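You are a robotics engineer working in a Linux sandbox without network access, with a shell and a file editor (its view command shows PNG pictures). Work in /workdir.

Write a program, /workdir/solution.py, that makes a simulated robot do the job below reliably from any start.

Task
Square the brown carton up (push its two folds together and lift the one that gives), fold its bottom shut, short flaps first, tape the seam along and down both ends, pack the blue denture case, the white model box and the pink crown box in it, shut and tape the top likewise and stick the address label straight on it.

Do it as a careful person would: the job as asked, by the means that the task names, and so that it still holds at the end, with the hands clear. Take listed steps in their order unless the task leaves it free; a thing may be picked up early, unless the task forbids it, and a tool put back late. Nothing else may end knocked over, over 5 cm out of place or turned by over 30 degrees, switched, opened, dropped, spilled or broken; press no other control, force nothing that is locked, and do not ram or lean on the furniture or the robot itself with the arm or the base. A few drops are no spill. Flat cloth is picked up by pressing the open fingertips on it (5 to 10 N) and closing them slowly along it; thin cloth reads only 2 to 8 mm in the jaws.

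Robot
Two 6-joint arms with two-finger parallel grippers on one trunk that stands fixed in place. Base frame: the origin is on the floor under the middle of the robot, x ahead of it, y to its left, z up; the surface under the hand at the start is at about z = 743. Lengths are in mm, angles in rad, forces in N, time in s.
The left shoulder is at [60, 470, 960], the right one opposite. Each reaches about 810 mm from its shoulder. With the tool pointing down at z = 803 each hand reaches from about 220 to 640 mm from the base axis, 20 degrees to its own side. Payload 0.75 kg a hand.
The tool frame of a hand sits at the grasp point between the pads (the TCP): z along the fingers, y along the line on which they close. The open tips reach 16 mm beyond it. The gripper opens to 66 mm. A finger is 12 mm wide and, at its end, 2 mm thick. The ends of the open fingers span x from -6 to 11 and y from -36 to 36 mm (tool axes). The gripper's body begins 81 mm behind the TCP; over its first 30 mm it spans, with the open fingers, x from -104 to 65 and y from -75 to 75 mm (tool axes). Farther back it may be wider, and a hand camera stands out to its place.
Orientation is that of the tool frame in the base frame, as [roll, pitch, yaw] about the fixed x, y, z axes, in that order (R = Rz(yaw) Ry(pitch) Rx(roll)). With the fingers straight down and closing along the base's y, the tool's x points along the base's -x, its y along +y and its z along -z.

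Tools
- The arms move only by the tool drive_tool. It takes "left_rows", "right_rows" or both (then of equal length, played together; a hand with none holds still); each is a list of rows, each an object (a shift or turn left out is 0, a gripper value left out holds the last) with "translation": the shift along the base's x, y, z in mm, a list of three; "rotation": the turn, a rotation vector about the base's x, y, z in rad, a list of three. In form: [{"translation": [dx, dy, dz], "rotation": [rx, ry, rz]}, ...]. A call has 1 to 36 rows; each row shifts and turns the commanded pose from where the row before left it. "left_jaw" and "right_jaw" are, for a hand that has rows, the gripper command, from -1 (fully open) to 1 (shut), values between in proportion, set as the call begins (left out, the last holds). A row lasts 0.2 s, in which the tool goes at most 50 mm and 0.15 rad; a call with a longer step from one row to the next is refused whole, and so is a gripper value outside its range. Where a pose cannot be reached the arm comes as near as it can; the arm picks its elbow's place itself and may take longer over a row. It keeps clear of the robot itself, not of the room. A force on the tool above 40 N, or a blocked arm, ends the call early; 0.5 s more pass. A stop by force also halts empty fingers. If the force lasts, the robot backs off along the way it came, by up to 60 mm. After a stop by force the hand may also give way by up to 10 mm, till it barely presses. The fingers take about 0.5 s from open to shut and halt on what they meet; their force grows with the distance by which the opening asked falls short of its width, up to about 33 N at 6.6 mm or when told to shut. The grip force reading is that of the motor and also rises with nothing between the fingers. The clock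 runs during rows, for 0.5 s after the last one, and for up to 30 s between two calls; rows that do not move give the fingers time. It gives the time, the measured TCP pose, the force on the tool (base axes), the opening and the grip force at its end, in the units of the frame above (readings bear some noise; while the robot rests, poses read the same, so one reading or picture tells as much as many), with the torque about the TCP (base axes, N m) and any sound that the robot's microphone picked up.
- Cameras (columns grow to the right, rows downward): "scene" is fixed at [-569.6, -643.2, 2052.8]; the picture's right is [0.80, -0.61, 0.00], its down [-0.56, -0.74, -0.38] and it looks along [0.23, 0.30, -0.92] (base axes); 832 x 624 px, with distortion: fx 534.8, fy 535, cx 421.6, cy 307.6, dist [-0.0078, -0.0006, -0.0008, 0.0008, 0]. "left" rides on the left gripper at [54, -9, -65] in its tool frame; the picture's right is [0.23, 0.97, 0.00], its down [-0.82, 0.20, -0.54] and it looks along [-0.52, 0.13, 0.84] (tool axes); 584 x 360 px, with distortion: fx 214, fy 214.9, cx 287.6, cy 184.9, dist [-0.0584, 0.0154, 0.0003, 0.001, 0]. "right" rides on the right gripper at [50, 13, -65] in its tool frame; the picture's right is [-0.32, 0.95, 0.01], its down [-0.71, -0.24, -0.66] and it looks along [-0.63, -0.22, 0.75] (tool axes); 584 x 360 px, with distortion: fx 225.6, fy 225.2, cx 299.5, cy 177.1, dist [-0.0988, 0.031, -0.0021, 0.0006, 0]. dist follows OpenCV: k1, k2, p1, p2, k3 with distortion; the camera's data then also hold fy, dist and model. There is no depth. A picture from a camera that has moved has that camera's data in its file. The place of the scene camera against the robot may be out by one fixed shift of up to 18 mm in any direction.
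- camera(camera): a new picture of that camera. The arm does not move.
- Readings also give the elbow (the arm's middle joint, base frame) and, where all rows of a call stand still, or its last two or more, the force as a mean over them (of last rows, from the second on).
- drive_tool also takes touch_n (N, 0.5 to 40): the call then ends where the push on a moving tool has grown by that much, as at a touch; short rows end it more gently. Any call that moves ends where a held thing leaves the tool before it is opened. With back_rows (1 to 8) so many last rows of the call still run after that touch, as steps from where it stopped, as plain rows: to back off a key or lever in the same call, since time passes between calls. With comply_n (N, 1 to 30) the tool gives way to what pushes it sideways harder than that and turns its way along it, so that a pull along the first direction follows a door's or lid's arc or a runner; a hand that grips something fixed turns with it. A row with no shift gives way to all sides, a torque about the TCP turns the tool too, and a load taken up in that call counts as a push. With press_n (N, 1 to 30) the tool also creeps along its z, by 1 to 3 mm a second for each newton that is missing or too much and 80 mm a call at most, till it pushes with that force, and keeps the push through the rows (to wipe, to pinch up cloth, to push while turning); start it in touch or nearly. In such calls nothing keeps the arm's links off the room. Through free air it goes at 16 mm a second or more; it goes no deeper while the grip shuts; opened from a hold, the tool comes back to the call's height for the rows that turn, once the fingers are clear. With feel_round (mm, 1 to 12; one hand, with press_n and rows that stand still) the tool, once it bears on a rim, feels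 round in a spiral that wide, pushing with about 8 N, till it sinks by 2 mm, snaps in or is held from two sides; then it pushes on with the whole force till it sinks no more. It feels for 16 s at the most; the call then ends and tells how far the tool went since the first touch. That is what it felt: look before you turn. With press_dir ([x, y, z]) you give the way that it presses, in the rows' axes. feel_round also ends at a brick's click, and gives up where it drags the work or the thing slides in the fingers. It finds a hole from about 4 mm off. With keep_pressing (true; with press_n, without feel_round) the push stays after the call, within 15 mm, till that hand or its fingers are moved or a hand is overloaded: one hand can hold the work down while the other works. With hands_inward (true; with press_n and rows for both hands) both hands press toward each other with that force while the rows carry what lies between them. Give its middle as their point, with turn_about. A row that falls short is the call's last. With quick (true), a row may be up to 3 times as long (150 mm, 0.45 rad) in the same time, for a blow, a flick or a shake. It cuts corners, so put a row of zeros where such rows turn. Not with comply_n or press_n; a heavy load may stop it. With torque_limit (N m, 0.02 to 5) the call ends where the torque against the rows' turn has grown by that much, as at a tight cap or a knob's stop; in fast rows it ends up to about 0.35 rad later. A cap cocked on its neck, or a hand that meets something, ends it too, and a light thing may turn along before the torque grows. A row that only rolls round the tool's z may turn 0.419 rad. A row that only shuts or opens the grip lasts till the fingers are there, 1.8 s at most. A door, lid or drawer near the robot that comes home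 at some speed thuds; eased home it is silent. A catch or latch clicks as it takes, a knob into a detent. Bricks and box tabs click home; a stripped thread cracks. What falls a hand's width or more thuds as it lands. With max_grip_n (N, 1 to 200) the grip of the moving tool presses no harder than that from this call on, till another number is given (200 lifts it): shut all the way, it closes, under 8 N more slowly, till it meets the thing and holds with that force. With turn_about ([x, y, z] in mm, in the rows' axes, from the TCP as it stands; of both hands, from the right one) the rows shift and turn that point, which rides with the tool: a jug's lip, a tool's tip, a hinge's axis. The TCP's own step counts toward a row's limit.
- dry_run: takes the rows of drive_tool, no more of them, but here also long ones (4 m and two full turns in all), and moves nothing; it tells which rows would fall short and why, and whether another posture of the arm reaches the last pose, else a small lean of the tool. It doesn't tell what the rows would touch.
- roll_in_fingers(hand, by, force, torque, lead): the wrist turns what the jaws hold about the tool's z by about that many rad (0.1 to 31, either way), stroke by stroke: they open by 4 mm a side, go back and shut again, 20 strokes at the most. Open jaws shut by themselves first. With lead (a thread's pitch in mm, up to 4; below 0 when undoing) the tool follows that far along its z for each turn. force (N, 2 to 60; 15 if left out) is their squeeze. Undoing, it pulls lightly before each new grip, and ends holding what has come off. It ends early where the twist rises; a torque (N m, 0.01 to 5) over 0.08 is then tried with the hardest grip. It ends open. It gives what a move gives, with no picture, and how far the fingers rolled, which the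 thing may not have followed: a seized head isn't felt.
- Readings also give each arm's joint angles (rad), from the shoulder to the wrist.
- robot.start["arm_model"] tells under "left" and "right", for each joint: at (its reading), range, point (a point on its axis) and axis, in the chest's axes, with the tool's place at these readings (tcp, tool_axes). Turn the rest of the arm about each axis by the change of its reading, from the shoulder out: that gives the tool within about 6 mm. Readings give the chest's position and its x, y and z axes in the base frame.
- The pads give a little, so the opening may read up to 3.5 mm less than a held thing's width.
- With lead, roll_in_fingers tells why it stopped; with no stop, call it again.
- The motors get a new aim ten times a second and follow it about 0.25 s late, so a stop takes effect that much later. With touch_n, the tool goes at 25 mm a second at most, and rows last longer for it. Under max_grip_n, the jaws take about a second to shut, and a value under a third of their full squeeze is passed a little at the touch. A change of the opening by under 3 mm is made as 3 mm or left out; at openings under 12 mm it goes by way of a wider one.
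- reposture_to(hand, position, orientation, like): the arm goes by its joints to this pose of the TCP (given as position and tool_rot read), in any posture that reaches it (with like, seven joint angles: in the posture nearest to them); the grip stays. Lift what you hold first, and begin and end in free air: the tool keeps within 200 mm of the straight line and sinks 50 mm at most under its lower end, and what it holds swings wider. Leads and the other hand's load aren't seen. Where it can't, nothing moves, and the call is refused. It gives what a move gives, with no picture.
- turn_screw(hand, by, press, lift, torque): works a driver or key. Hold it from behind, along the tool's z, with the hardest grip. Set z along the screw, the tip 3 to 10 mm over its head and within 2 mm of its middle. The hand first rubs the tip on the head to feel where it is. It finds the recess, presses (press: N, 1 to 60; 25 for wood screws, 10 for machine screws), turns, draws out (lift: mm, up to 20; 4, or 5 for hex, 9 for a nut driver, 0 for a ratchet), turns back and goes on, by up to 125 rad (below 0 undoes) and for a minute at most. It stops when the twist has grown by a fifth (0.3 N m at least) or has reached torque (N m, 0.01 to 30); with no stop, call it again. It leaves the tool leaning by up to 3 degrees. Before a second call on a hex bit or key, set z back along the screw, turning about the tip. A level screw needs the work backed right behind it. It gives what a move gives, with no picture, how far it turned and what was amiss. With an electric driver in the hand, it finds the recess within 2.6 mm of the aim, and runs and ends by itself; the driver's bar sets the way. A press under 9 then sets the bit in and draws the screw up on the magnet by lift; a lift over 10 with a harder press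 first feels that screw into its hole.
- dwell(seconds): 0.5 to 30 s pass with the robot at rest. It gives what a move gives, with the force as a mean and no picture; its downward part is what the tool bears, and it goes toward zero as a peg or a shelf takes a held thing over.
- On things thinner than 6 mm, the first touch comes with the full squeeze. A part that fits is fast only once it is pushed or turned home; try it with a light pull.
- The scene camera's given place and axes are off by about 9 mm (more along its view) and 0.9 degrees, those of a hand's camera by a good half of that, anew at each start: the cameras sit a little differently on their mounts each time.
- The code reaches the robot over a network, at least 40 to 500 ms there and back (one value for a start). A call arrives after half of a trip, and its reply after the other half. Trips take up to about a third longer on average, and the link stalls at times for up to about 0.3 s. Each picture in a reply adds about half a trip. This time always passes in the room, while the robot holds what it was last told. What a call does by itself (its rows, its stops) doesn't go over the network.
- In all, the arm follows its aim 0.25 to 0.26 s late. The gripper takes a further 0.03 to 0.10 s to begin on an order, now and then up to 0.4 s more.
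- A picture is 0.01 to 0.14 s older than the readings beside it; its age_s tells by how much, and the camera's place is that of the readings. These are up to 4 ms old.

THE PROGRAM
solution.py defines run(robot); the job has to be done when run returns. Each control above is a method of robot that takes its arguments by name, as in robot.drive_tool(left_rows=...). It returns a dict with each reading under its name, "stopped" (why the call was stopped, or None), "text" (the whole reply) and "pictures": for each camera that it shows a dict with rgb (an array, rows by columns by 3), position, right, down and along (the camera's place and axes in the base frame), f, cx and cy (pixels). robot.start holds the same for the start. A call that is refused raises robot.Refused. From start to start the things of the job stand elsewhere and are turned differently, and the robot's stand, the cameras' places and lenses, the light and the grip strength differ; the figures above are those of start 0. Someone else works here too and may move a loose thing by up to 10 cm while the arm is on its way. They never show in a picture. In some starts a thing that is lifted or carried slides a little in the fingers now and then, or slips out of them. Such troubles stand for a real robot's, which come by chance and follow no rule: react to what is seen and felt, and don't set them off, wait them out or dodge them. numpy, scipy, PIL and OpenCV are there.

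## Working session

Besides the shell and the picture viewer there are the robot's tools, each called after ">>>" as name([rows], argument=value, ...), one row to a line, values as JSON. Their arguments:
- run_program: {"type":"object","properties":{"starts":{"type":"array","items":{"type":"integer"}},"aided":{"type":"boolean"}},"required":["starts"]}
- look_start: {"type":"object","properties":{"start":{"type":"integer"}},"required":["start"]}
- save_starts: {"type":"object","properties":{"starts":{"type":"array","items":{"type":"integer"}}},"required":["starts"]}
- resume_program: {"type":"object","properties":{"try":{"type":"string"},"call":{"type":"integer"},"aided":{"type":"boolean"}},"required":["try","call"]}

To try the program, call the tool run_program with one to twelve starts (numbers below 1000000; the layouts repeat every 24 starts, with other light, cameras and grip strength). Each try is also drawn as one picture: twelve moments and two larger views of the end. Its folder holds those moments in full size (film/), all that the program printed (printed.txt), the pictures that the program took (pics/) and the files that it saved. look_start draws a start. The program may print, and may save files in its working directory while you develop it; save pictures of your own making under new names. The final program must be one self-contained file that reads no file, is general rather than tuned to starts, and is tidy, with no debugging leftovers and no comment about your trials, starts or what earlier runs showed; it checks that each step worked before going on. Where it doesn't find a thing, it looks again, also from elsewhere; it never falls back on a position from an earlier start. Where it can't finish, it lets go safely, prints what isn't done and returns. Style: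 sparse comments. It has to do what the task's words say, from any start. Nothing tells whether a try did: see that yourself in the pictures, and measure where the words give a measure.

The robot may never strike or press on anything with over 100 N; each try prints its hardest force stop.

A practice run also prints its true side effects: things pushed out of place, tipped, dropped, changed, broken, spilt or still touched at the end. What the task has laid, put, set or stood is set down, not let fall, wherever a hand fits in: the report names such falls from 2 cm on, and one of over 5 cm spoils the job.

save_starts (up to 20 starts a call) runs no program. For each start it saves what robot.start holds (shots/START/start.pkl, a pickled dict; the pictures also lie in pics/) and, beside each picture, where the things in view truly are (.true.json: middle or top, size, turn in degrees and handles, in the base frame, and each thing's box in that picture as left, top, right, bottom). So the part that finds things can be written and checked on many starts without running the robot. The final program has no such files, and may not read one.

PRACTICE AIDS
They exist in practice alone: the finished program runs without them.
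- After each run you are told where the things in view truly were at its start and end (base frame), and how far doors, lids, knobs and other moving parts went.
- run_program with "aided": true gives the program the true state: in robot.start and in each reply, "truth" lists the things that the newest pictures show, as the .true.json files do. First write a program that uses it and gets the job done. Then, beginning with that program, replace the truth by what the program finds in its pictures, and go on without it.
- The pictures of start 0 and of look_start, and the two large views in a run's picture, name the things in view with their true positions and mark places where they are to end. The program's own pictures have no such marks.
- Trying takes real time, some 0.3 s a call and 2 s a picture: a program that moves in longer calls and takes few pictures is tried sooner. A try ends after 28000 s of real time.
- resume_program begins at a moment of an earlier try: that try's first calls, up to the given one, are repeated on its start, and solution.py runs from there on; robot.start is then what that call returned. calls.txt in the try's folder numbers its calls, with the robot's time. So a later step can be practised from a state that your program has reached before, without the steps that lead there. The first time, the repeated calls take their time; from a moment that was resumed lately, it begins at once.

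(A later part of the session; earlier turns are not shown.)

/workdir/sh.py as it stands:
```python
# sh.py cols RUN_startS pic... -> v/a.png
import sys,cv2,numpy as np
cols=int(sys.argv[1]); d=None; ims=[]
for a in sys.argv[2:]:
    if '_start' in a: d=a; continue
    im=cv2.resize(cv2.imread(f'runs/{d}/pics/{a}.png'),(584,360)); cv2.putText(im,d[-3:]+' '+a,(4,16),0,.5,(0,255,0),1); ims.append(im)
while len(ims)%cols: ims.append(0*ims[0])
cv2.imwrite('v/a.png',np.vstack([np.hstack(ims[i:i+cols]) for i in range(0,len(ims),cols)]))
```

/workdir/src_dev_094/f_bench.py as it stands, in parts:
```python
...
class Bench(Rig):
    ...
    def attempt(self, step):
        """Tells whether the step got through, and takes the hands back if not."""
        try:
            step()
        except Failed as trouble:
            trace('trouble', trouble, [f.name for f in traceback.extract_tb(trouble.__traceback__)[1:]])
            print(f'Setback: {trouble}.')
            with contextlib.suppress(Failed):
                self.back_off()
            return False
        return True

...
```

View /workdir/v/a.png

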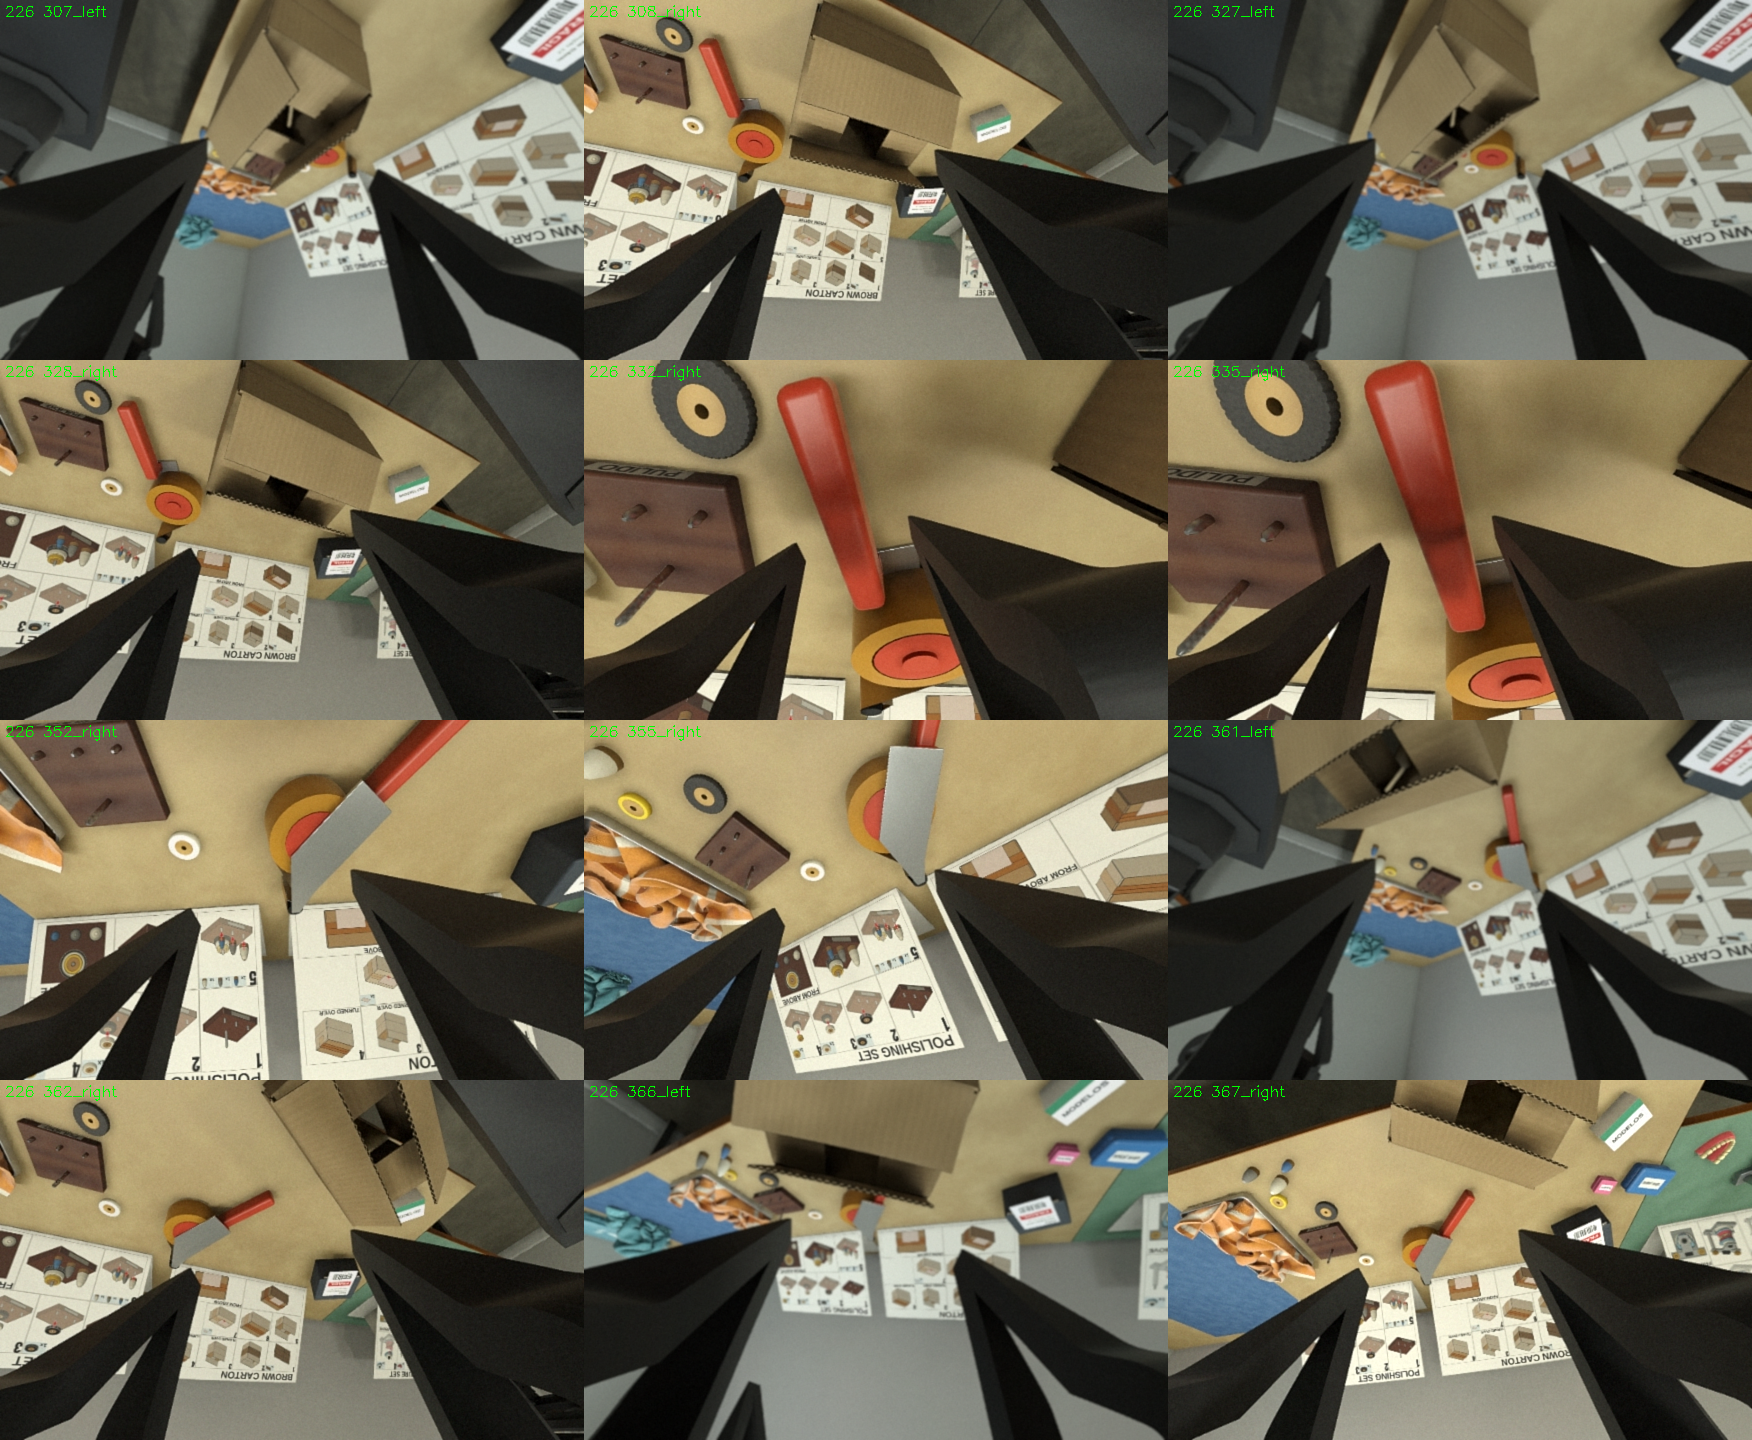

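```bash
cd /workdir && cat src/j_tape.py
```

```text
# ---------------------------------------------------------------- taping

def gun_arc(gun, angle, tilt, slip=-3, sunk=-4):
    """The hand that holds the lying gun up by its handle while its nose stays on the table."""
    drawn = np.clip(norm((gun.p - SHOULDER * (1, -1, 1))[:2]) - 560, 0, 140) * min(angle / 36, 1)
    return gun @ Pose(vec(10 - drawn, 36, -28) + ry(angle) @ vec(slip - 246, 0, 28 + sunk), pointing(tilt)).ahead(-13)


def gun_pose(rim, x, z, nose):
    """The gun with its roller at x and z in the plane of the seam, its nose swung from down toward the right end."""
    return rim @ Pose((x, 0, z), ry(90 - nose) @ rx(-90))


def tent_pose(rim, z):
    tilt = np.interp(norm((rim @ (-72, 0, 0) - SHOULDER)[:2]), (630, 720), (36, 54))
    return rim @ tip_at((-72, 0, z + 2), inward(-1, tilt), 8)


def rest_pose(rim, z=0):
    return rim @ tip_at((-15, -57, z + 2), inward(-1, 55, 55), 8)


def tape_votes(view, rim, along):
    """Positive where the seam looks warmer in colour than the card beside it, zero where it is out of sight."""
    down = np.maximum(abs(along) - 104, 0)
    path = np.column_stack([np.clip(along, -104, 104), 0 * along, -down])
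    normals = np.where(down[:, None] > 0, np.sign(along)[:, None] * EX, UP) @ rim.R.T
    facing = np.maximum((unit(view.pose.p - rim @ path) * normals).sum(1), 0)
    tone, seen = view.pick(view.tone, rim @ (path + vec(-12, -6, 6, 12, -44, -36, 36, 44)[:, None, None] * EY))
    warmth = np.ma.array(tone[..., 1:].sum(-1), mask=~seen)
    return seen[:4].all(0) * facing ** 2 * (warmth[:4].mean(0) - warmth[4:].mean(0) - 0.2).filled(0)


SHOWN = 60, 85, -20
DRIFT = 5  # pressing on an end wall swings the gun sideways in the fingers
ASIDE = 0, 10, -10, 19, -19
RUNNING = 'rip, rip'
STROKES = {-1: ((-120, -44, -2), (-138, 20, -25), (30, 10, -30), SHOWN),
           1: ((22, 10, -30), SHOWN, (128, 10, -86), (114, -26, -88), (225, -20, -74))}


class Taping(Bench):
    def taping_ways(self, rim, x=HeldGun.x, stops=STROKES[-1] + STROKES[1][2:]):
        grip = HeldGun.grip(x)
        return [{self.left: [tent_pose(rim, 60), tent_pose(rim, 0)], self.right: [gun_pose(rim, *stop) @ grip for stop in stops]},
                {self.left: [rest_pose(rim, 60), rest_pose(rim)]}]

    def gun_room(self, rim):
        """How far the hand that takes the gun stays from the carton."""
        hand = gun_arc(self.gun.level(self.gun.x), 0, 5)
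        return clearance(carried(hand, PALM), [Block(rim.raised(-50), (LENGTH + 8, WIDTH + 8, 200))])

    def carry_gun(self, play=0):
        grips = [self.held.grip(changed(self.held.x, 3, self.held.x[3] + d)) for d in {-play, 0, play}]
        self.right.load = np.vstack([carried(grip.inv(), self.held.bulk) for grip in grips])

    def take_gun(self):
        """Stands the gun on its nose and lifts it by the end of its handle."""
        right, gun = self.right, self.gun
        trace('gun room', round(self.gun_room(self.carton.rim)))
        self.held = HeldGun(right)
        if gun.name not in self.things:
            self.search(gun)

        def plan(tilts):
            place, roll = gun.level(gun.x), Pose(R=rz(180 * (gun.x[4] > 90)))
            arc = [gun_arc(place, a, np.interp(a, (0, 40, 90), tilts)) @ roll for a in range(0, 91, 10)]
            return [arc[0].raised(110), arc[0].raised(45)] + arc + [arc[-1].raised(60)]

        tilts, _ = choose(((5, 15, 49), (5, 10, 25), (0, 0, 0), (-5, -15, -35), (25, 35, 55)), lambda t: right.plan(plan(t))[0], 0)
        self.reach({right: plan(tilts)}, 46)
        for above in (45, 26):
            self.move({right: plan(tilts)[2].raised(above)})
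            self.confirm(gun, right)
        way = plan(tilts)
        for pose in (way[2].raised(26), way[2]):
            self.move({right: pose}, 10)
            self.settle(right)
        self.jaws({right: 0}, 4, max_grip_n=200)
        if not 15 < right.width < 30:
            self.jaws({right: 50})
            raise Failed('the fingers have missed the tape gun')
        del self.things[gun.name]
        right.least_width, gun.tumbled = 15, True
        for right.weight, part in ((3, way[3:7]), (0, way[7:-1]), (4.5, way[-1:])):
            self.move({right: part}, 18, hold=1)
        self.carry_gun(12 + abs(49 - tilts[-1] * cosd(gun.x[4])))
        self.station(self.left, y=350)

    def present_gun(self):
        """Holds the gun upright over the carton, or as near to it as the arm reaches. Returns the rim moved under it."""
        right, rim, grip = self.right, self.carton.rim, self.held.grip(self.held.x)
        shown = lambda place: gun_pose(place, *SHOWN) @ grip
        place, _ = choose((rim @ Pose((d, -d, 0)) for d in range(0, 121, 15)), lambda place: right.plan([shown(place)])[0])
        if norm(shown(place).p - right.goal.p) < 260 and shown(place).angle_to(right.goal) < 0.9:
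            self.guide(place, [SHOWN], step=25)
        else:
            self.go(right, right.plan([shown(place)] + self.taping_ways(rim)[0][right])[1][0])
        return place

    def swing_gun(self, least, most):
        """Tilts the hand until the gun's weight has swung it into that range against the friction of the fingers."""
        right, friction, way, inset = self.right, 17, 0, min((most - least) / 2, 6)
        self.measure_gun()
        for _ in range(6):
            if least <= self.held.x[3] <= most:
                break
            short = np.clip(self.held.x[3], least + inset, most - inset) - self.held.x[3]
            friction, way = friction + np.clip(short * way, -4, 8), np.sign(short)
            pivot = Pose(right.goal.ahead(-120 if way > 0 else -HAND).p, self.carton.rim.R)
            tilted = pivot @ Pose(R=rx(short + friction * way)) @ pivot.inv() @ right.goal
            self.move({right: tilted.raised(30 * (way < 0))}, spin=0.06, hold=3)
            self.measure_gun()

    def swing_range(self, end):
        """The arm reaches further with more swing, but the fingers hold the gun more firmly with less."""
        reach = lambda swing: self.right.plan(
            self.taping_ways(self.carton.rim, changed(HeldGun.x, 3, swing), STROKES[end])[0][self.right])[0]
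        least, _ = choose(range(119 - 7 * end, 147, 2), reach, 5)
        trace('range', end, least, round(_))
        return least, max(least + 7, 138)

    def lay_gun(self):
        """Sets the gun down on its nose, too slanted to stand, and lowers its handle."""
        right, place, (slip, _, sunk, swing) = self.right, self.gun.pose(self.gun_home), self.held.x[:4]

        def lowering(steeper, last):
            tilts = last, swing + steeper - 62, swing + steeper - 70
            arc = [gun_arc(place, a, np.interp(a, (0, 60, 70), tilts), slip, sunk) for a in range(70, -1, -5)]
            return [Pose(arc[0].p + place.R @ vec(-60, 0, 65), place.R @ pointing(swing - 86)), arc[0].raised(55)] + arc

        def suits(way):
            margin, track = right.plan(way[1:], self.around(), 46)
            return min(margin, 100 * (1.9 - abs(track[0][3])), right.plan(way[:1])[0] + 5)

        right.load = NO_LOAD
        way, _ = choose((lowering(steeper, last) for steeper in (0, 8, 16) for last in (40, 50, 30, 58, 20, 10, 0)), suits, 15)
        trace('lay', round(_), [round(deg(np.arccos(-p.R[2, 2]))) for p in (way[0], way[2], way[-1])])
        self.carry_gun(12)
        self.go(right, min(right.ik(way[0]), key=lambda q: abs(q[3])))
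        self.carry_gun()
        self.reach({right: way[1:]})
        self.settle(right, within=3)
        for right.weight, part, step in ((3, way[2:3], 8), (1, way[3:7], 14), (1, way[7:], 18)):
            if norm(right.lag) > 22:
                raise Failed('the tape gun does not lie down')
            self.move({right: part}, step, hold=1)
        right.unload()
        self.jaws({right: 46})
        self.lift(50, right)
        self.put(self.gun, self.gun_home)
        self.gun.tumbled = False

    def measure_gun(self):
        """Shows the gun to the left hand's camera."""
        place, views = self.present_gun(), []
        for attempt in range(3):
            views += self.look(place @ (40, 0, 135), [self.left], 370, attempt, (24, 16, 34))
            if attempt:
                x, share = self.held.find(views)
                trace('held', x.round(), round(share, 2), true_grip(self))
                if share > SURE:
                    self.held.x = x
                    self.carry_gun()
                    self.present_gun()
                    return
        raise Failed('the tape gun is not to be seen in the hand')

    def guide(self, rim, stops, push=(0, 0), step=8, pry=None, hold=0):
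        """Takes the roller through the stops. Returns what was heard."""
        if pry is not None:
            self.held.x[4] = pry
        grip, self.heard = self.held.grip(self.held.x), ''
        way = filled([self.right.goal @ grip.inv()] + [gun_pose(rim, *stop) for stop in stops], 500, 0.08)
        self.move({self.right: [gun @ grip for gun in way[1:]]}, step, hold=hold,
                  pushes={self.right: rim.R @ vec(push[0], 0, push[1])})
        return self.heard

    def stroke(self, rim, start, *stops):
        """Rolls along the top, and again to either side until tape is heard to come off all the way. Returns that line."""
        right, taken = self.right, None
        for y, force in zip(ASIDE, (8, 9, 10, 12, 12)):
            line = rim @ Pose(EY * y)
            self.guide(line, [changed(start, 1, 26)], step=14)
            self.settle(right, within=2)
            heard = self.guide(line, [start], (0, -force), 6, hold=4)
            if right.lag[2] > 8 and start[0] < 0:  # the roller has gone over the edge
                rim = rim @ Pose(8 * EX)
            elif 'rip' in heard:
                taken = line
                if self.guide(line, stops, (1, -force - 1), 6).endswith(RUNNING):
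                    break
            trace('stroke again')
            self.move({right: right.goal.raised(25)}, 10, pushes={right: NONE})
        return taken

    def climb(self, rim):
        """Rolls up the left end in the same way, and lifts the roller over the edge. Returns the line that it kept to."""
        for y in ASIDE:
            line = rim @ Pose(EY * y)
            self.guide(line, [(-132, -43, -6)], pry=min(self.held.x[4], 1))
            self.settle(self.right, within=2)
            if 'rip' in self.guide(line, [(-114, -43, -5)], (5, 0), 6, 9.5, 4):
                line = line @ Pose(EY * DRIFT * 1.6)
                if self.guide(line, [(-114, -5, -14)], (5, 0), 5, 11, 1).endswith(RUNNING):
                    break
            trace('climb again')
        else:
            line = rim
        self.guide(line, [(-124, 0, -16), (-114, 24, -16)], step=12, pry=1)
        return line

    def hold_flaps(self):
        left, rim = self.left, self.carton.rim
        self.reach({left: [tent_pose(rim, 75).ahead(-30), tent_pose(rim, 0)]}, OPEN)
        self.move({left: tent_pose(rim, 55)})
        self.settle(left)
        self.move({left: tent_pose(rim, 18)}, 6, pushes={left: -8 * UP})
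        self.move({left: tent_pose(rim, 0)}, 6, pushes={left: -14 * UP}, gaps={left: 36}, hold=2)

    def hold_edge(self):
        left, rim = self.left, self.carton.rim
        self.reach({left: [rest_pose(rim, 30).ahead(-40), rest_pose(rim)]}, 14)
        self.move({left: rest_pose(rim, 16)})
        self.settle(left, within=2)
        self.move({left: rest_pose(rim)}, 5, pushes={left: -14 * UP}, hold=1)

    def let_go(self):
        self.move({self.left: [self.left.goal.raised(25), self.left.goal.raised(50).ahead(-50)]}, 12, pushes={self.left: NONE})

    def tape_right(self):
        """Tapes from the middle of the seam over the right end and down."""
        rim = self.carton.rim
        beside = lambda x, z: [(x, z, max(self.floor + 58 - rim.p[2] - z, 0) / 4.1 - 82)]  # keeps the hand above low things
        self.hold_flaps()
        if line := self.stroke(rim, (22, 12, -30), (50, 12, -18), (114, 12, -18)):
            self.guide(line, [(132, 16, -35), (132, 6, -82)], step=14, pry=-3)
            line = line @ Pose(-EY * DRIFT)
            for z in (-24, -42, -60):
                self.guide(line, beside(128, z))
                self.settle(self.right, within=2)
                self.guide(line, beside(114, z), (-5, 0), 6, -6, 3)
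                trace('wall', z, round(self.right.lag @ rim.R[:, 0]), self.heard)
                if self.right.lag @ rim.R[:, 0] < 3 or z == -60:
                    break
                self.guide(line, beside(128, z), pry=-3)
            self.guide(line, beside(114, max(z - 34, -76, self.floor + 38 - rim.p[2])), (-6, 0), 4, hold=1)
            self.guide(rim, [(150, -45, -76), (225, -35, -68), (215, 70, -30)], step=14)
        self.let_go()

    def tape_left(self):
        """Tapes up the left end and along the seam."""
        rim = self.carton.rim
        self.hold_edge()
        self.guide(rim, [(-100, 50, -28), (-138, 20, -25), (-138, -10, -15)], step=25)
        self.stroke(self.climb(rim @ Pose(EY * DRIFT)), (-83, 12, -16), (56, 12, -16))
        self.guide(rim, [(60, 60, -30), (180, 70, -30)], step=20)
        self.let_go()

    def bare_spots(self):
        """The places along the seam and down the ends, from the middle, that show no tape."""
        self.carton.taped = True
        self.put(self.carton, changed(self.carton.x, range(5, 9), 90))
        views, rim = self.locate_carton(), self.carton.rim
        along = np.array([s for s in range(-144, 145, 4) if not 96 < abs(s) < 112])
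        for attempt, away in ((2, 300), (0, 370), (1, 370)):
            for arm in self.free_arms():
                views += self.look(rim @ (-104 * arm.side, 0, -25), [arm], away, attempt, (40, 48, 32))
            votes = sum(tape_votes(view, rim, along) for view in views)
            if votes.all() or len(self.right.load):
                break
            trace('unseen', along[votes == 0])
        self.carton.taped = (votes[abs(along) < 100] > 0).mean() > 0.28
        return along[votes <= 0]

    def tape_ends(self, ends):
        if not len(self.right.load):
            self.take_gun()
        for end in ends:
            self.swing_gun(*self.swing_range(end))
            self.locate_carton()
            (self.tape_right if end > 0 else self.tape_left)()
            if not self.carton.taped:
                self.bare_spots()
            if not self.carton.taped:
                raise Failed('the tape does not take')

    def put_gun_away(self):
        for step in 3 * [lambda: self.swing_gun(130, 158), self.lay_gun]:
            if len(self.right.load):
                self.attempt(step)

    def tape(self):
        ends = [1, -1]
        for attempt in range(7):
            if self.attempt(lambda: self.tape_ends(ends)) or attempt % 2 and len(self.right.load):
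                self.put_gun_away()
            if not len(self.right.load):
                self.attempt(lambda: self.search(self.gun))
                bare = self.bare_spots()
                trace('bare', bare)
                if not (ends := [end for end in (1, -1) if (end * (bare - 30) > 0).any()]):
                    break
        else:
            raise Failed('the tape does not cover the seam')
        astray = norm(wrap(self.gun.x - self.gun_home, 360)) > 30
        if self.gun.tumbled and astray and self.attempt(self.take_gun):
            self.put_gun_away()
```

```bash
cd /workdir && ls runs/096_start229/pics/*.png | tail -75 | head -50 | xargs -n1 basename | tr '\n' ' '
```

```text
(no output)
```

```bash
cd /workdir && cat src/e_things.py
```

```text
# ---------------------------------------------------------------- the things

BENCH, FEEDER = 743, 75
LENGTH, WIDTH, HEIGHT, FLAP, BOARD = 200, 140, 91, 71, 4
SIDES = LEFT, RIGHT, NEAR, FAR = range(4)


def frame(x):
    return Pose(x[:3], rz(x[3]))


class Carton:
    """Its x holds the point of the table under its middle, its yaw, its skew and the angles of the four flaps
    that are up or, while it lies, toward the robot. Its length runs from the left arm to the right one."""
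    name = 'carton'

    def __init__(self):
        self.x, self.lying, self.lower, self.taped = None, True, 0, False

    def middle(self, x):
        if self.lying:
            return frame(x) @ Pose(UP * (WIDTH / 2 * cosd(x[4]) + BOARD), rx(90))
        return frame(x).raised(HEIGHT / 2 + (BOARD / 2 if self.lower else FLAP))

    @property
    def rim(self):
        return self.middle(self.x).raised(HEIGHT / 2)

    @property
    def flaps(self):
        return self.x[5:]

    def blocks(self, x):
        across, pose, blocks = rz(-x[4]) @ EY * WIDTH / 2, self.middle(x), []
        for side, wall in enumerate((Pose(-EX * LENGTH / 2, rz(180 - x[4])), Pose(EX * LENGTH / 2, rz(-x[4])),
                                     Pose(-across, rz(-90)), Pose(across, rz(90)))):
            wall = pose @ wall @ Pose(EX * BOARD / 2)
            length, top = (WIDTH, HEIGHT / 2 - 3.5) if side < NEAR else (LENGTH, HEIGHT / 2)
            blocks.append(Block(wall, (BOARD, length, 2 * top)))
            for end, angle in ((1, x[5 + side]), (-1, self.lower)):
                hinge = wall @ Pose(UP * end * top, ry(-end * angle))
                blocks.append(Block(hinge.ahead(end * FLAP / 2), (BOARD, length - 6, FLAP)))
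        return blocks

    def turned(self, spot):
        """The carton after a quarter turn away from the robot."""
        other = copy.copy(self)
        other.lying, other.lower, other.taped = not self.lying, self.lower if self.lying else 90, False
        other.x = vec(*spot.p, spot.yaw, 2, 0, 0, 0, 0)
        return other

    def find(self, views, area, floor):
        if self.x is None:
            return self.find_flat(views, area, floor)
        outline = Outline(self.blocks, self.x, views, step=12)
        found = (self.find_flat(views, area, floor) if self.x[4] > 85
                 else self.fit(outline, outline.sweep(self.x, 44, range(-15, 16, 3))))
        if found[1] > 0.48:
            return found
        guesses = [x for skew in ((0,) if self.lower or self.taped else range(0, 81 if self.lying else 41, 10))
                   for x in outline.sweep(changed(self.x, 4, skew), 140, range(-48, 49, 6))]
        return max(found, self.fit(outline, sorted(guesses, key=outline.score)[-5:]), key=lambda f: f[1])

    def fit(self, outline, guesses, again=True):
        fixed, found = self.lying or self.taped, []
        for x in guesses:
            lean = vec(*rz(x[3])[:, 0] * -self.lying * WIDTH / 2 * sind(1) * cosd(x[4]), 0, 1, 0, 0, 0, 0)
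            x = max((x + k * lean for k in range(-12, 13, 2) if not (k and (self.lower or self.taped))), key=outline.score)
            for side in () if fixed else SIDES:
                angles = [a for a in range(-12, 91, 3) if side >= NEAR or abs(a - self.flaps[side]) < 36]
                x = outline.scan(x, 5 + side, angles)
            found.append(outline.refine(x, (8, 8, 0.3, 4, 4) + (0 if fixed else 6,) * 4))
        rating = lambda f: outline.score(f[0]) * f[1]
        best = max(found, key=rating)
        if again and best[1] < 0.75:
            return max(best, self.fit(outline, [changed(best[0], [3, 4], best[0][3:5] + d) for d in (-3, 3)], False), key=rating)
        return best

    def find_flat(self, views, area, floor):
        creases = [((-170, y), (170, y)) for y in (-115, -44, 44, 115)]
        folds = [((x, -115), (x, 115)) for x in (-170, 170)] + [((x, 45 * s), (x, 115 * s)) for x in (-34, -26) for s in (-1, 1)]
        found = []
        for z in (-2, 8, 18) if self.x is None else (9,):
            points = grid(*area, 4, floor + z)
            tones, seen = zip(*(view.pick(view.tone, points) for view in views))
            seen = ndimage.binary_erosion(seen, np.ones((1, 3, 3)))[..., None]
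            u, v = ((g * seen).sum(0) / (seen.sum(0) + 0.1 * len(views)) for g in np.gradient(tones, axis=(2, 1)))
            slope = [(a * b).sum(-1).astype(np.float32) for a, b in ((u, u), (u, v), (v, v))]
            found.append(match(points, [(folds, lambda yaw: ridges(slope, yaw, 0.02)),
                                        (creases, lambda yaw: ridges(slope, yaw + 90, 0.02))], range(-170, 10, 2)))
        pose, _ = max(found, key=lambda f: f[1])
        x = vec(*pose.raised(-10).p, pose.yaw, 88, 0, 0, 0, 0)
        x, share = Outline(self.blocks, x, views, step=16).refine(x, (9, 9, 9 if self.x is None else 0.3, 3))
        return x, 1.25 * share


class Box:
    """One of the things to pack. Its x holds the middle of its bottom, its yaw and its size."""

    def __init__(self, name, size, radius, colour, patch_colour, patch):
        self.name, self.size, self.radius = name, vec(*size), radius
        self.colour, self.patch_colour, self.patch = colour, patch_colour, patch
        self.x, self.tumbled, self.upright = None, False, True

    def blocks(self, x):
        length, width, y = self.patch * x[[4, 5, 5]] * self.upright
        body = frame(x).raised(x[6] / 2), x[4:7]
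        return [Rounded(*body, self.radius) if self.radius else Block(*body),
                Block(frame(x) @ Pose((0, y, x[6])), (length, width, 0))]

    def find(self, views, area, floor):
        found = []
        for order in ([0, 1, 2], [0, 1, 2], [0, 2, 1], [1, 2, 0])[:4 if self.tumbled else 1]:
            self.upright = not found
            found.append((*self.find_lying(views, area, floor, self.size[order]), self.upright))
        x, score, self.upright = max(found, key=lambda f: f[1])
        return x, score

    def find_lying(self, views, area, floor, size):
        points, (length, width, y) = grid(*area, 2.5, floor + size[2]), self.patch * size[[0, 1, 1]] * self.upright
        body = vote(views, points, self.colour)
        parts = [(oblong(0.82 * size[0], 0.72 * size[1] - y, -y / 2), body), (oblong(*size[:2] + 20), 1 - body)]
        if self.upright:
            parts.append((oblong(0.8 * length, 0.6 * width, y), vote(views, points, self.patch_colour)))
        pose, score = match(points, parts, range(0, 360 if y else 180, 6))
        x = vec(*pose.p[:2], floor, pose.yaw, *size)
        outline = Outline(self.blocks, x, nearest(views, pose.p), step=5)
        x, share = outline.refine(outline.sweep(x, 4, range(-12, 13, 4))[0], (5, 5, 0.3, 6, 3, 2, 2), (2, 1.5, 1, 0.8, 0.8))
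        return x, min(score if self.upright else score ** 3, share)


class Label:
    """The label on its feeder; its x axis leads from the free end to the feeder."""
    name = 'address label'
    x = None

    @staticmethod
    def blocks(x):
        return [Block(frame(x), (114, 76, 0)), Block(frame(x) @ Pose(-3 * EX), (20, 62, 0))]

    @property
    def feeder(self):
        return Block(frame(self.x) @ Pose((32, 0, -38)), (110, 120, 74))

    def find(self, views, area, floor):
        points = grid(*area, 3, floor + FEEDER)
        white = vote(views, points, 'white')
        pose, score = match(points, [(oblong(12, 54), vote(views, points, 'red')), (oblong(104, 68), white),
                                     (oblong(134, 96), 1 - white)], range(-90, 90, 4))
        x = vec(*pose.p, pose.yaw)
        x, share = Outline(self.blocks, x, nearest(views, pose.p)).refine(x, (5, 5, 3, 4))
        return x, min(score, share)


class Gun:
    """The tape gun. Its origin is the middle of the roller; its x axis leads from the handle to it and z out of the hub.
    Its x holds the middle of the roll and the yaw, roll and pitch."""
    name = 'tape gun'
    hub, handle = vec(-106, 60, 1), vec(-236, 36, 0)
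    parts = (Drum(Pose(hub), (110, 110, 50)), Drum(Pose(hub), (76, 76, 50.2)), Drum(Pose(), (23, 23, 52)),
             Block(Pose((-233, 36, 0)), (126, 21, 29)), Wedge(Pose((-88, 36.5, -27.5)), (190, 81, 2)))
    x, tumbled = None, False

    def pose(self, x):
        return frame(x) @ Pose(R=rx(x[4]) @ ry(x[5])) @ Pose(-self.hub)

    def level(self, x):
        """The pose of a gun that lies flat, hub up, with its handle in the same place."""
        return Pose(self.pose(x) @ self.handle, rz(x[3])) @ Pose(-self.handle)

    def blocks(self, x):
        return [self.pose(x) @ part for part in self.parts]

    def find(self, views, area, floor):
        points, found = grid(*area, 4, floor + 54), []
        red, brown, handle = vote(views, points, 'red'), vote(views, points, 'brown'), vote(views, points - 18 * UP, 'red')
        for roll, bare in ((0, slice(12)), (180, slice(9, 11)))[:1 + self.tumbled]:
            pose, score = match(points, [(circle(28)[bare], red), (circle(47)[bare], brown), (circle(66), 1 - red),
                                         ([[(x, -24 * cosd(roll)) for x in (-180, -80)]], handle)], range(0, 360, 4))
            x = vec(*pose.p[:2], floor + 29 - roll / 60, pose.yaw, roll, 0)
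            outline = Outline(self.blocks, x, nearest(views, pose.p))
            x, share = outline.refine(outline.sweep(x, 8, range(-12, 13, 2))[0], (5, 5, 2, 4) + (4, 4) * self.tumbled)
            found.append((x, min(score, share)))
        return max(found, key=lambda f: f[1])


class HeldGun(Gun):
    """Its x holds how far the gun has slipped in the fingers, and its swing, pry and twist between them."""
    bulk = vec((0, 0, 14, 15), (0, 0, -14, 15), (-35, 18, 0, 30), (-180, 36, 0, 18),
               *[(30 * cosd(a) - 107, 30 * sind(a) + 60, 0, 29) for a in range(0, 360, 60)])
    x = vec(-3, 1, 0, 133, 0, 0)

    def __init__(self, arm):
        self.arm = arm

    @staticmethod
    def grip(x):
        return Pose(x[:3] + Gun.handle, rx(x[5]) @ rz(-x[4]) @ pointing(x[3])).ahead(-13)

    def find(self, views):
        hand = self.arm.pose
        shape = lambda x: [pose @ part for pose in [hand @ self.grip(x).inv()] for part in self.parts]
        outline = Outline(shape, self.x, views)
        x, pries = changed(self.x, [1, 5], (1, 0)), np.arange(-8, 11, 1.5)
        x = outline.best(x, [changed(x, [3, 4], (swing, pry)) for swing in np.arange(95, 165, 1.5) for pry in pries])
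        x = outline.best(x, [changed(x, [0, 4], (x[0] + slip, pry)) for slip in range(-30, 25, 6) for pry in pries])
        x = outline.best(x, [changed(x, [0, 2, 3], (x[0] + slip, sunk, x[3] - (sunk - x[2]) / 2.4 + swing))
                             for slip in (-6, 0, 6) for sunk in range(-12, 29, 4) for swing in np.arange(-3, 4, 1.5)])
        return outline.refine(x, (6, 2, 4, 3, 3, 3))


def nearest(views, point, count=8):
    return sorted((v for v in views if v.pick(v.clear, point[None])[1][0]), key=lambda v: norm(v.pose.p - point))[:count]
```

```bash
cd /workdir && python3 sh.py 3 096_start229 648_left 654_left 670_left 681_right 684_right 687_right 694_left 698_left 701_left
```

```text
(no output)
```

View /workdir/v/a.png

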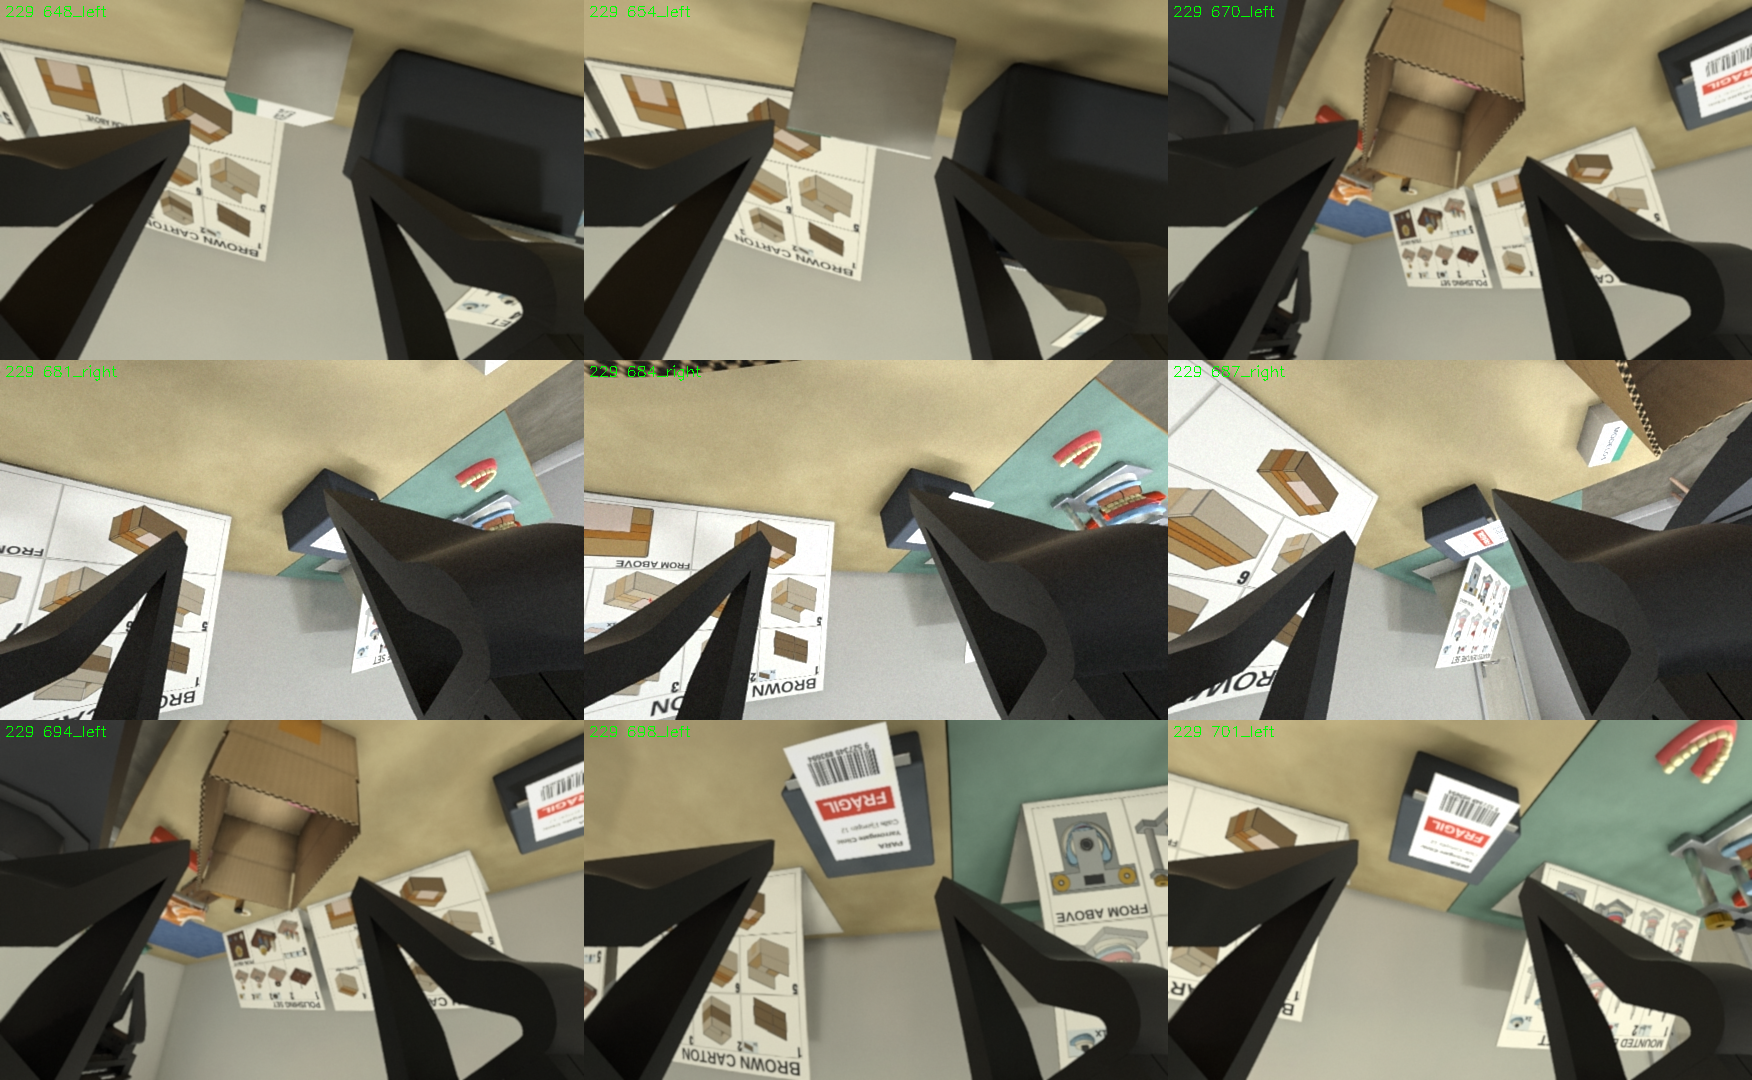

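```bash
cd /workdir
grep -l "slipped" runs/*/printed.txt | while read f; do d=$(dirname $f); echo "$d: $(tr '\n' '|' < $f | sed 's/Setback: //g; s/Not done.*//' | cut -c1-260)"; [ -f $d/log.txt ] && grep "trouble a thing" $d/log.txt | cut -c1-220; done; ls runs | sed 's/_start.*//' | uniq -c | tail -22 | tr '\n' ' '
```

```text
runs/090_start108: no free way for the right arm.|no free way for the right arm.|a thing has slipped out of the right hand.|stopped in row 2 (right hand): the force on the tool passed its limit at 44 N (the readings are from after the stop); the commanded pose is now the measure
runs/090_start109: a thing has slipped out of the left hand.|
runs/092_start108: a thing has slipped out of the right hand.|a thing has slipped out of the left hand.|
#283 > trouble a thing has slipped out of the right hand ['<lambda>', 'tape_ends', 'take_gun', 'move', 'play', 'note', 'note']
#501 > trouble a thing has slipped out of the left hand ['<lambda>', 'bring_near', 'move_box', 'set_on_table', 'set_down', 'reach', 'go', 'play', 'note', 'note']
runs/092_start46: a thing has slipped out of the left hand.|the white model box is not where it was.|
#704 > trouble a thing has slipped out of the left hand ['<lambda>', 'bring_near', 'move_box', 'set_on_table', 'set_down', 'move', 'play', 'note', 'note']
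runs/095_start214: a thing has slipped out of the left hand.|the right arm was held up on its way.|
runs/096_start226: a thing has slipped out of the right hand.|Stopped: the carton is not to be seen. 
runs/096_start229: a thing has slipped out of the left hand.|the white model box is out of reach.|the white model box is out of reach.|the white model box is out of reach.|the white model box is out of reach.|the white model box is out of reach.|the white model box is out of rea
      8 075      12 076       1 077       1 078       1 079      12 080       1 081      12 082      12 083       1 084       1 085       1 086       1 087       1 088      12 089      12 090       3 091      12 092      12 093       8 094      12 095      12 096 
```

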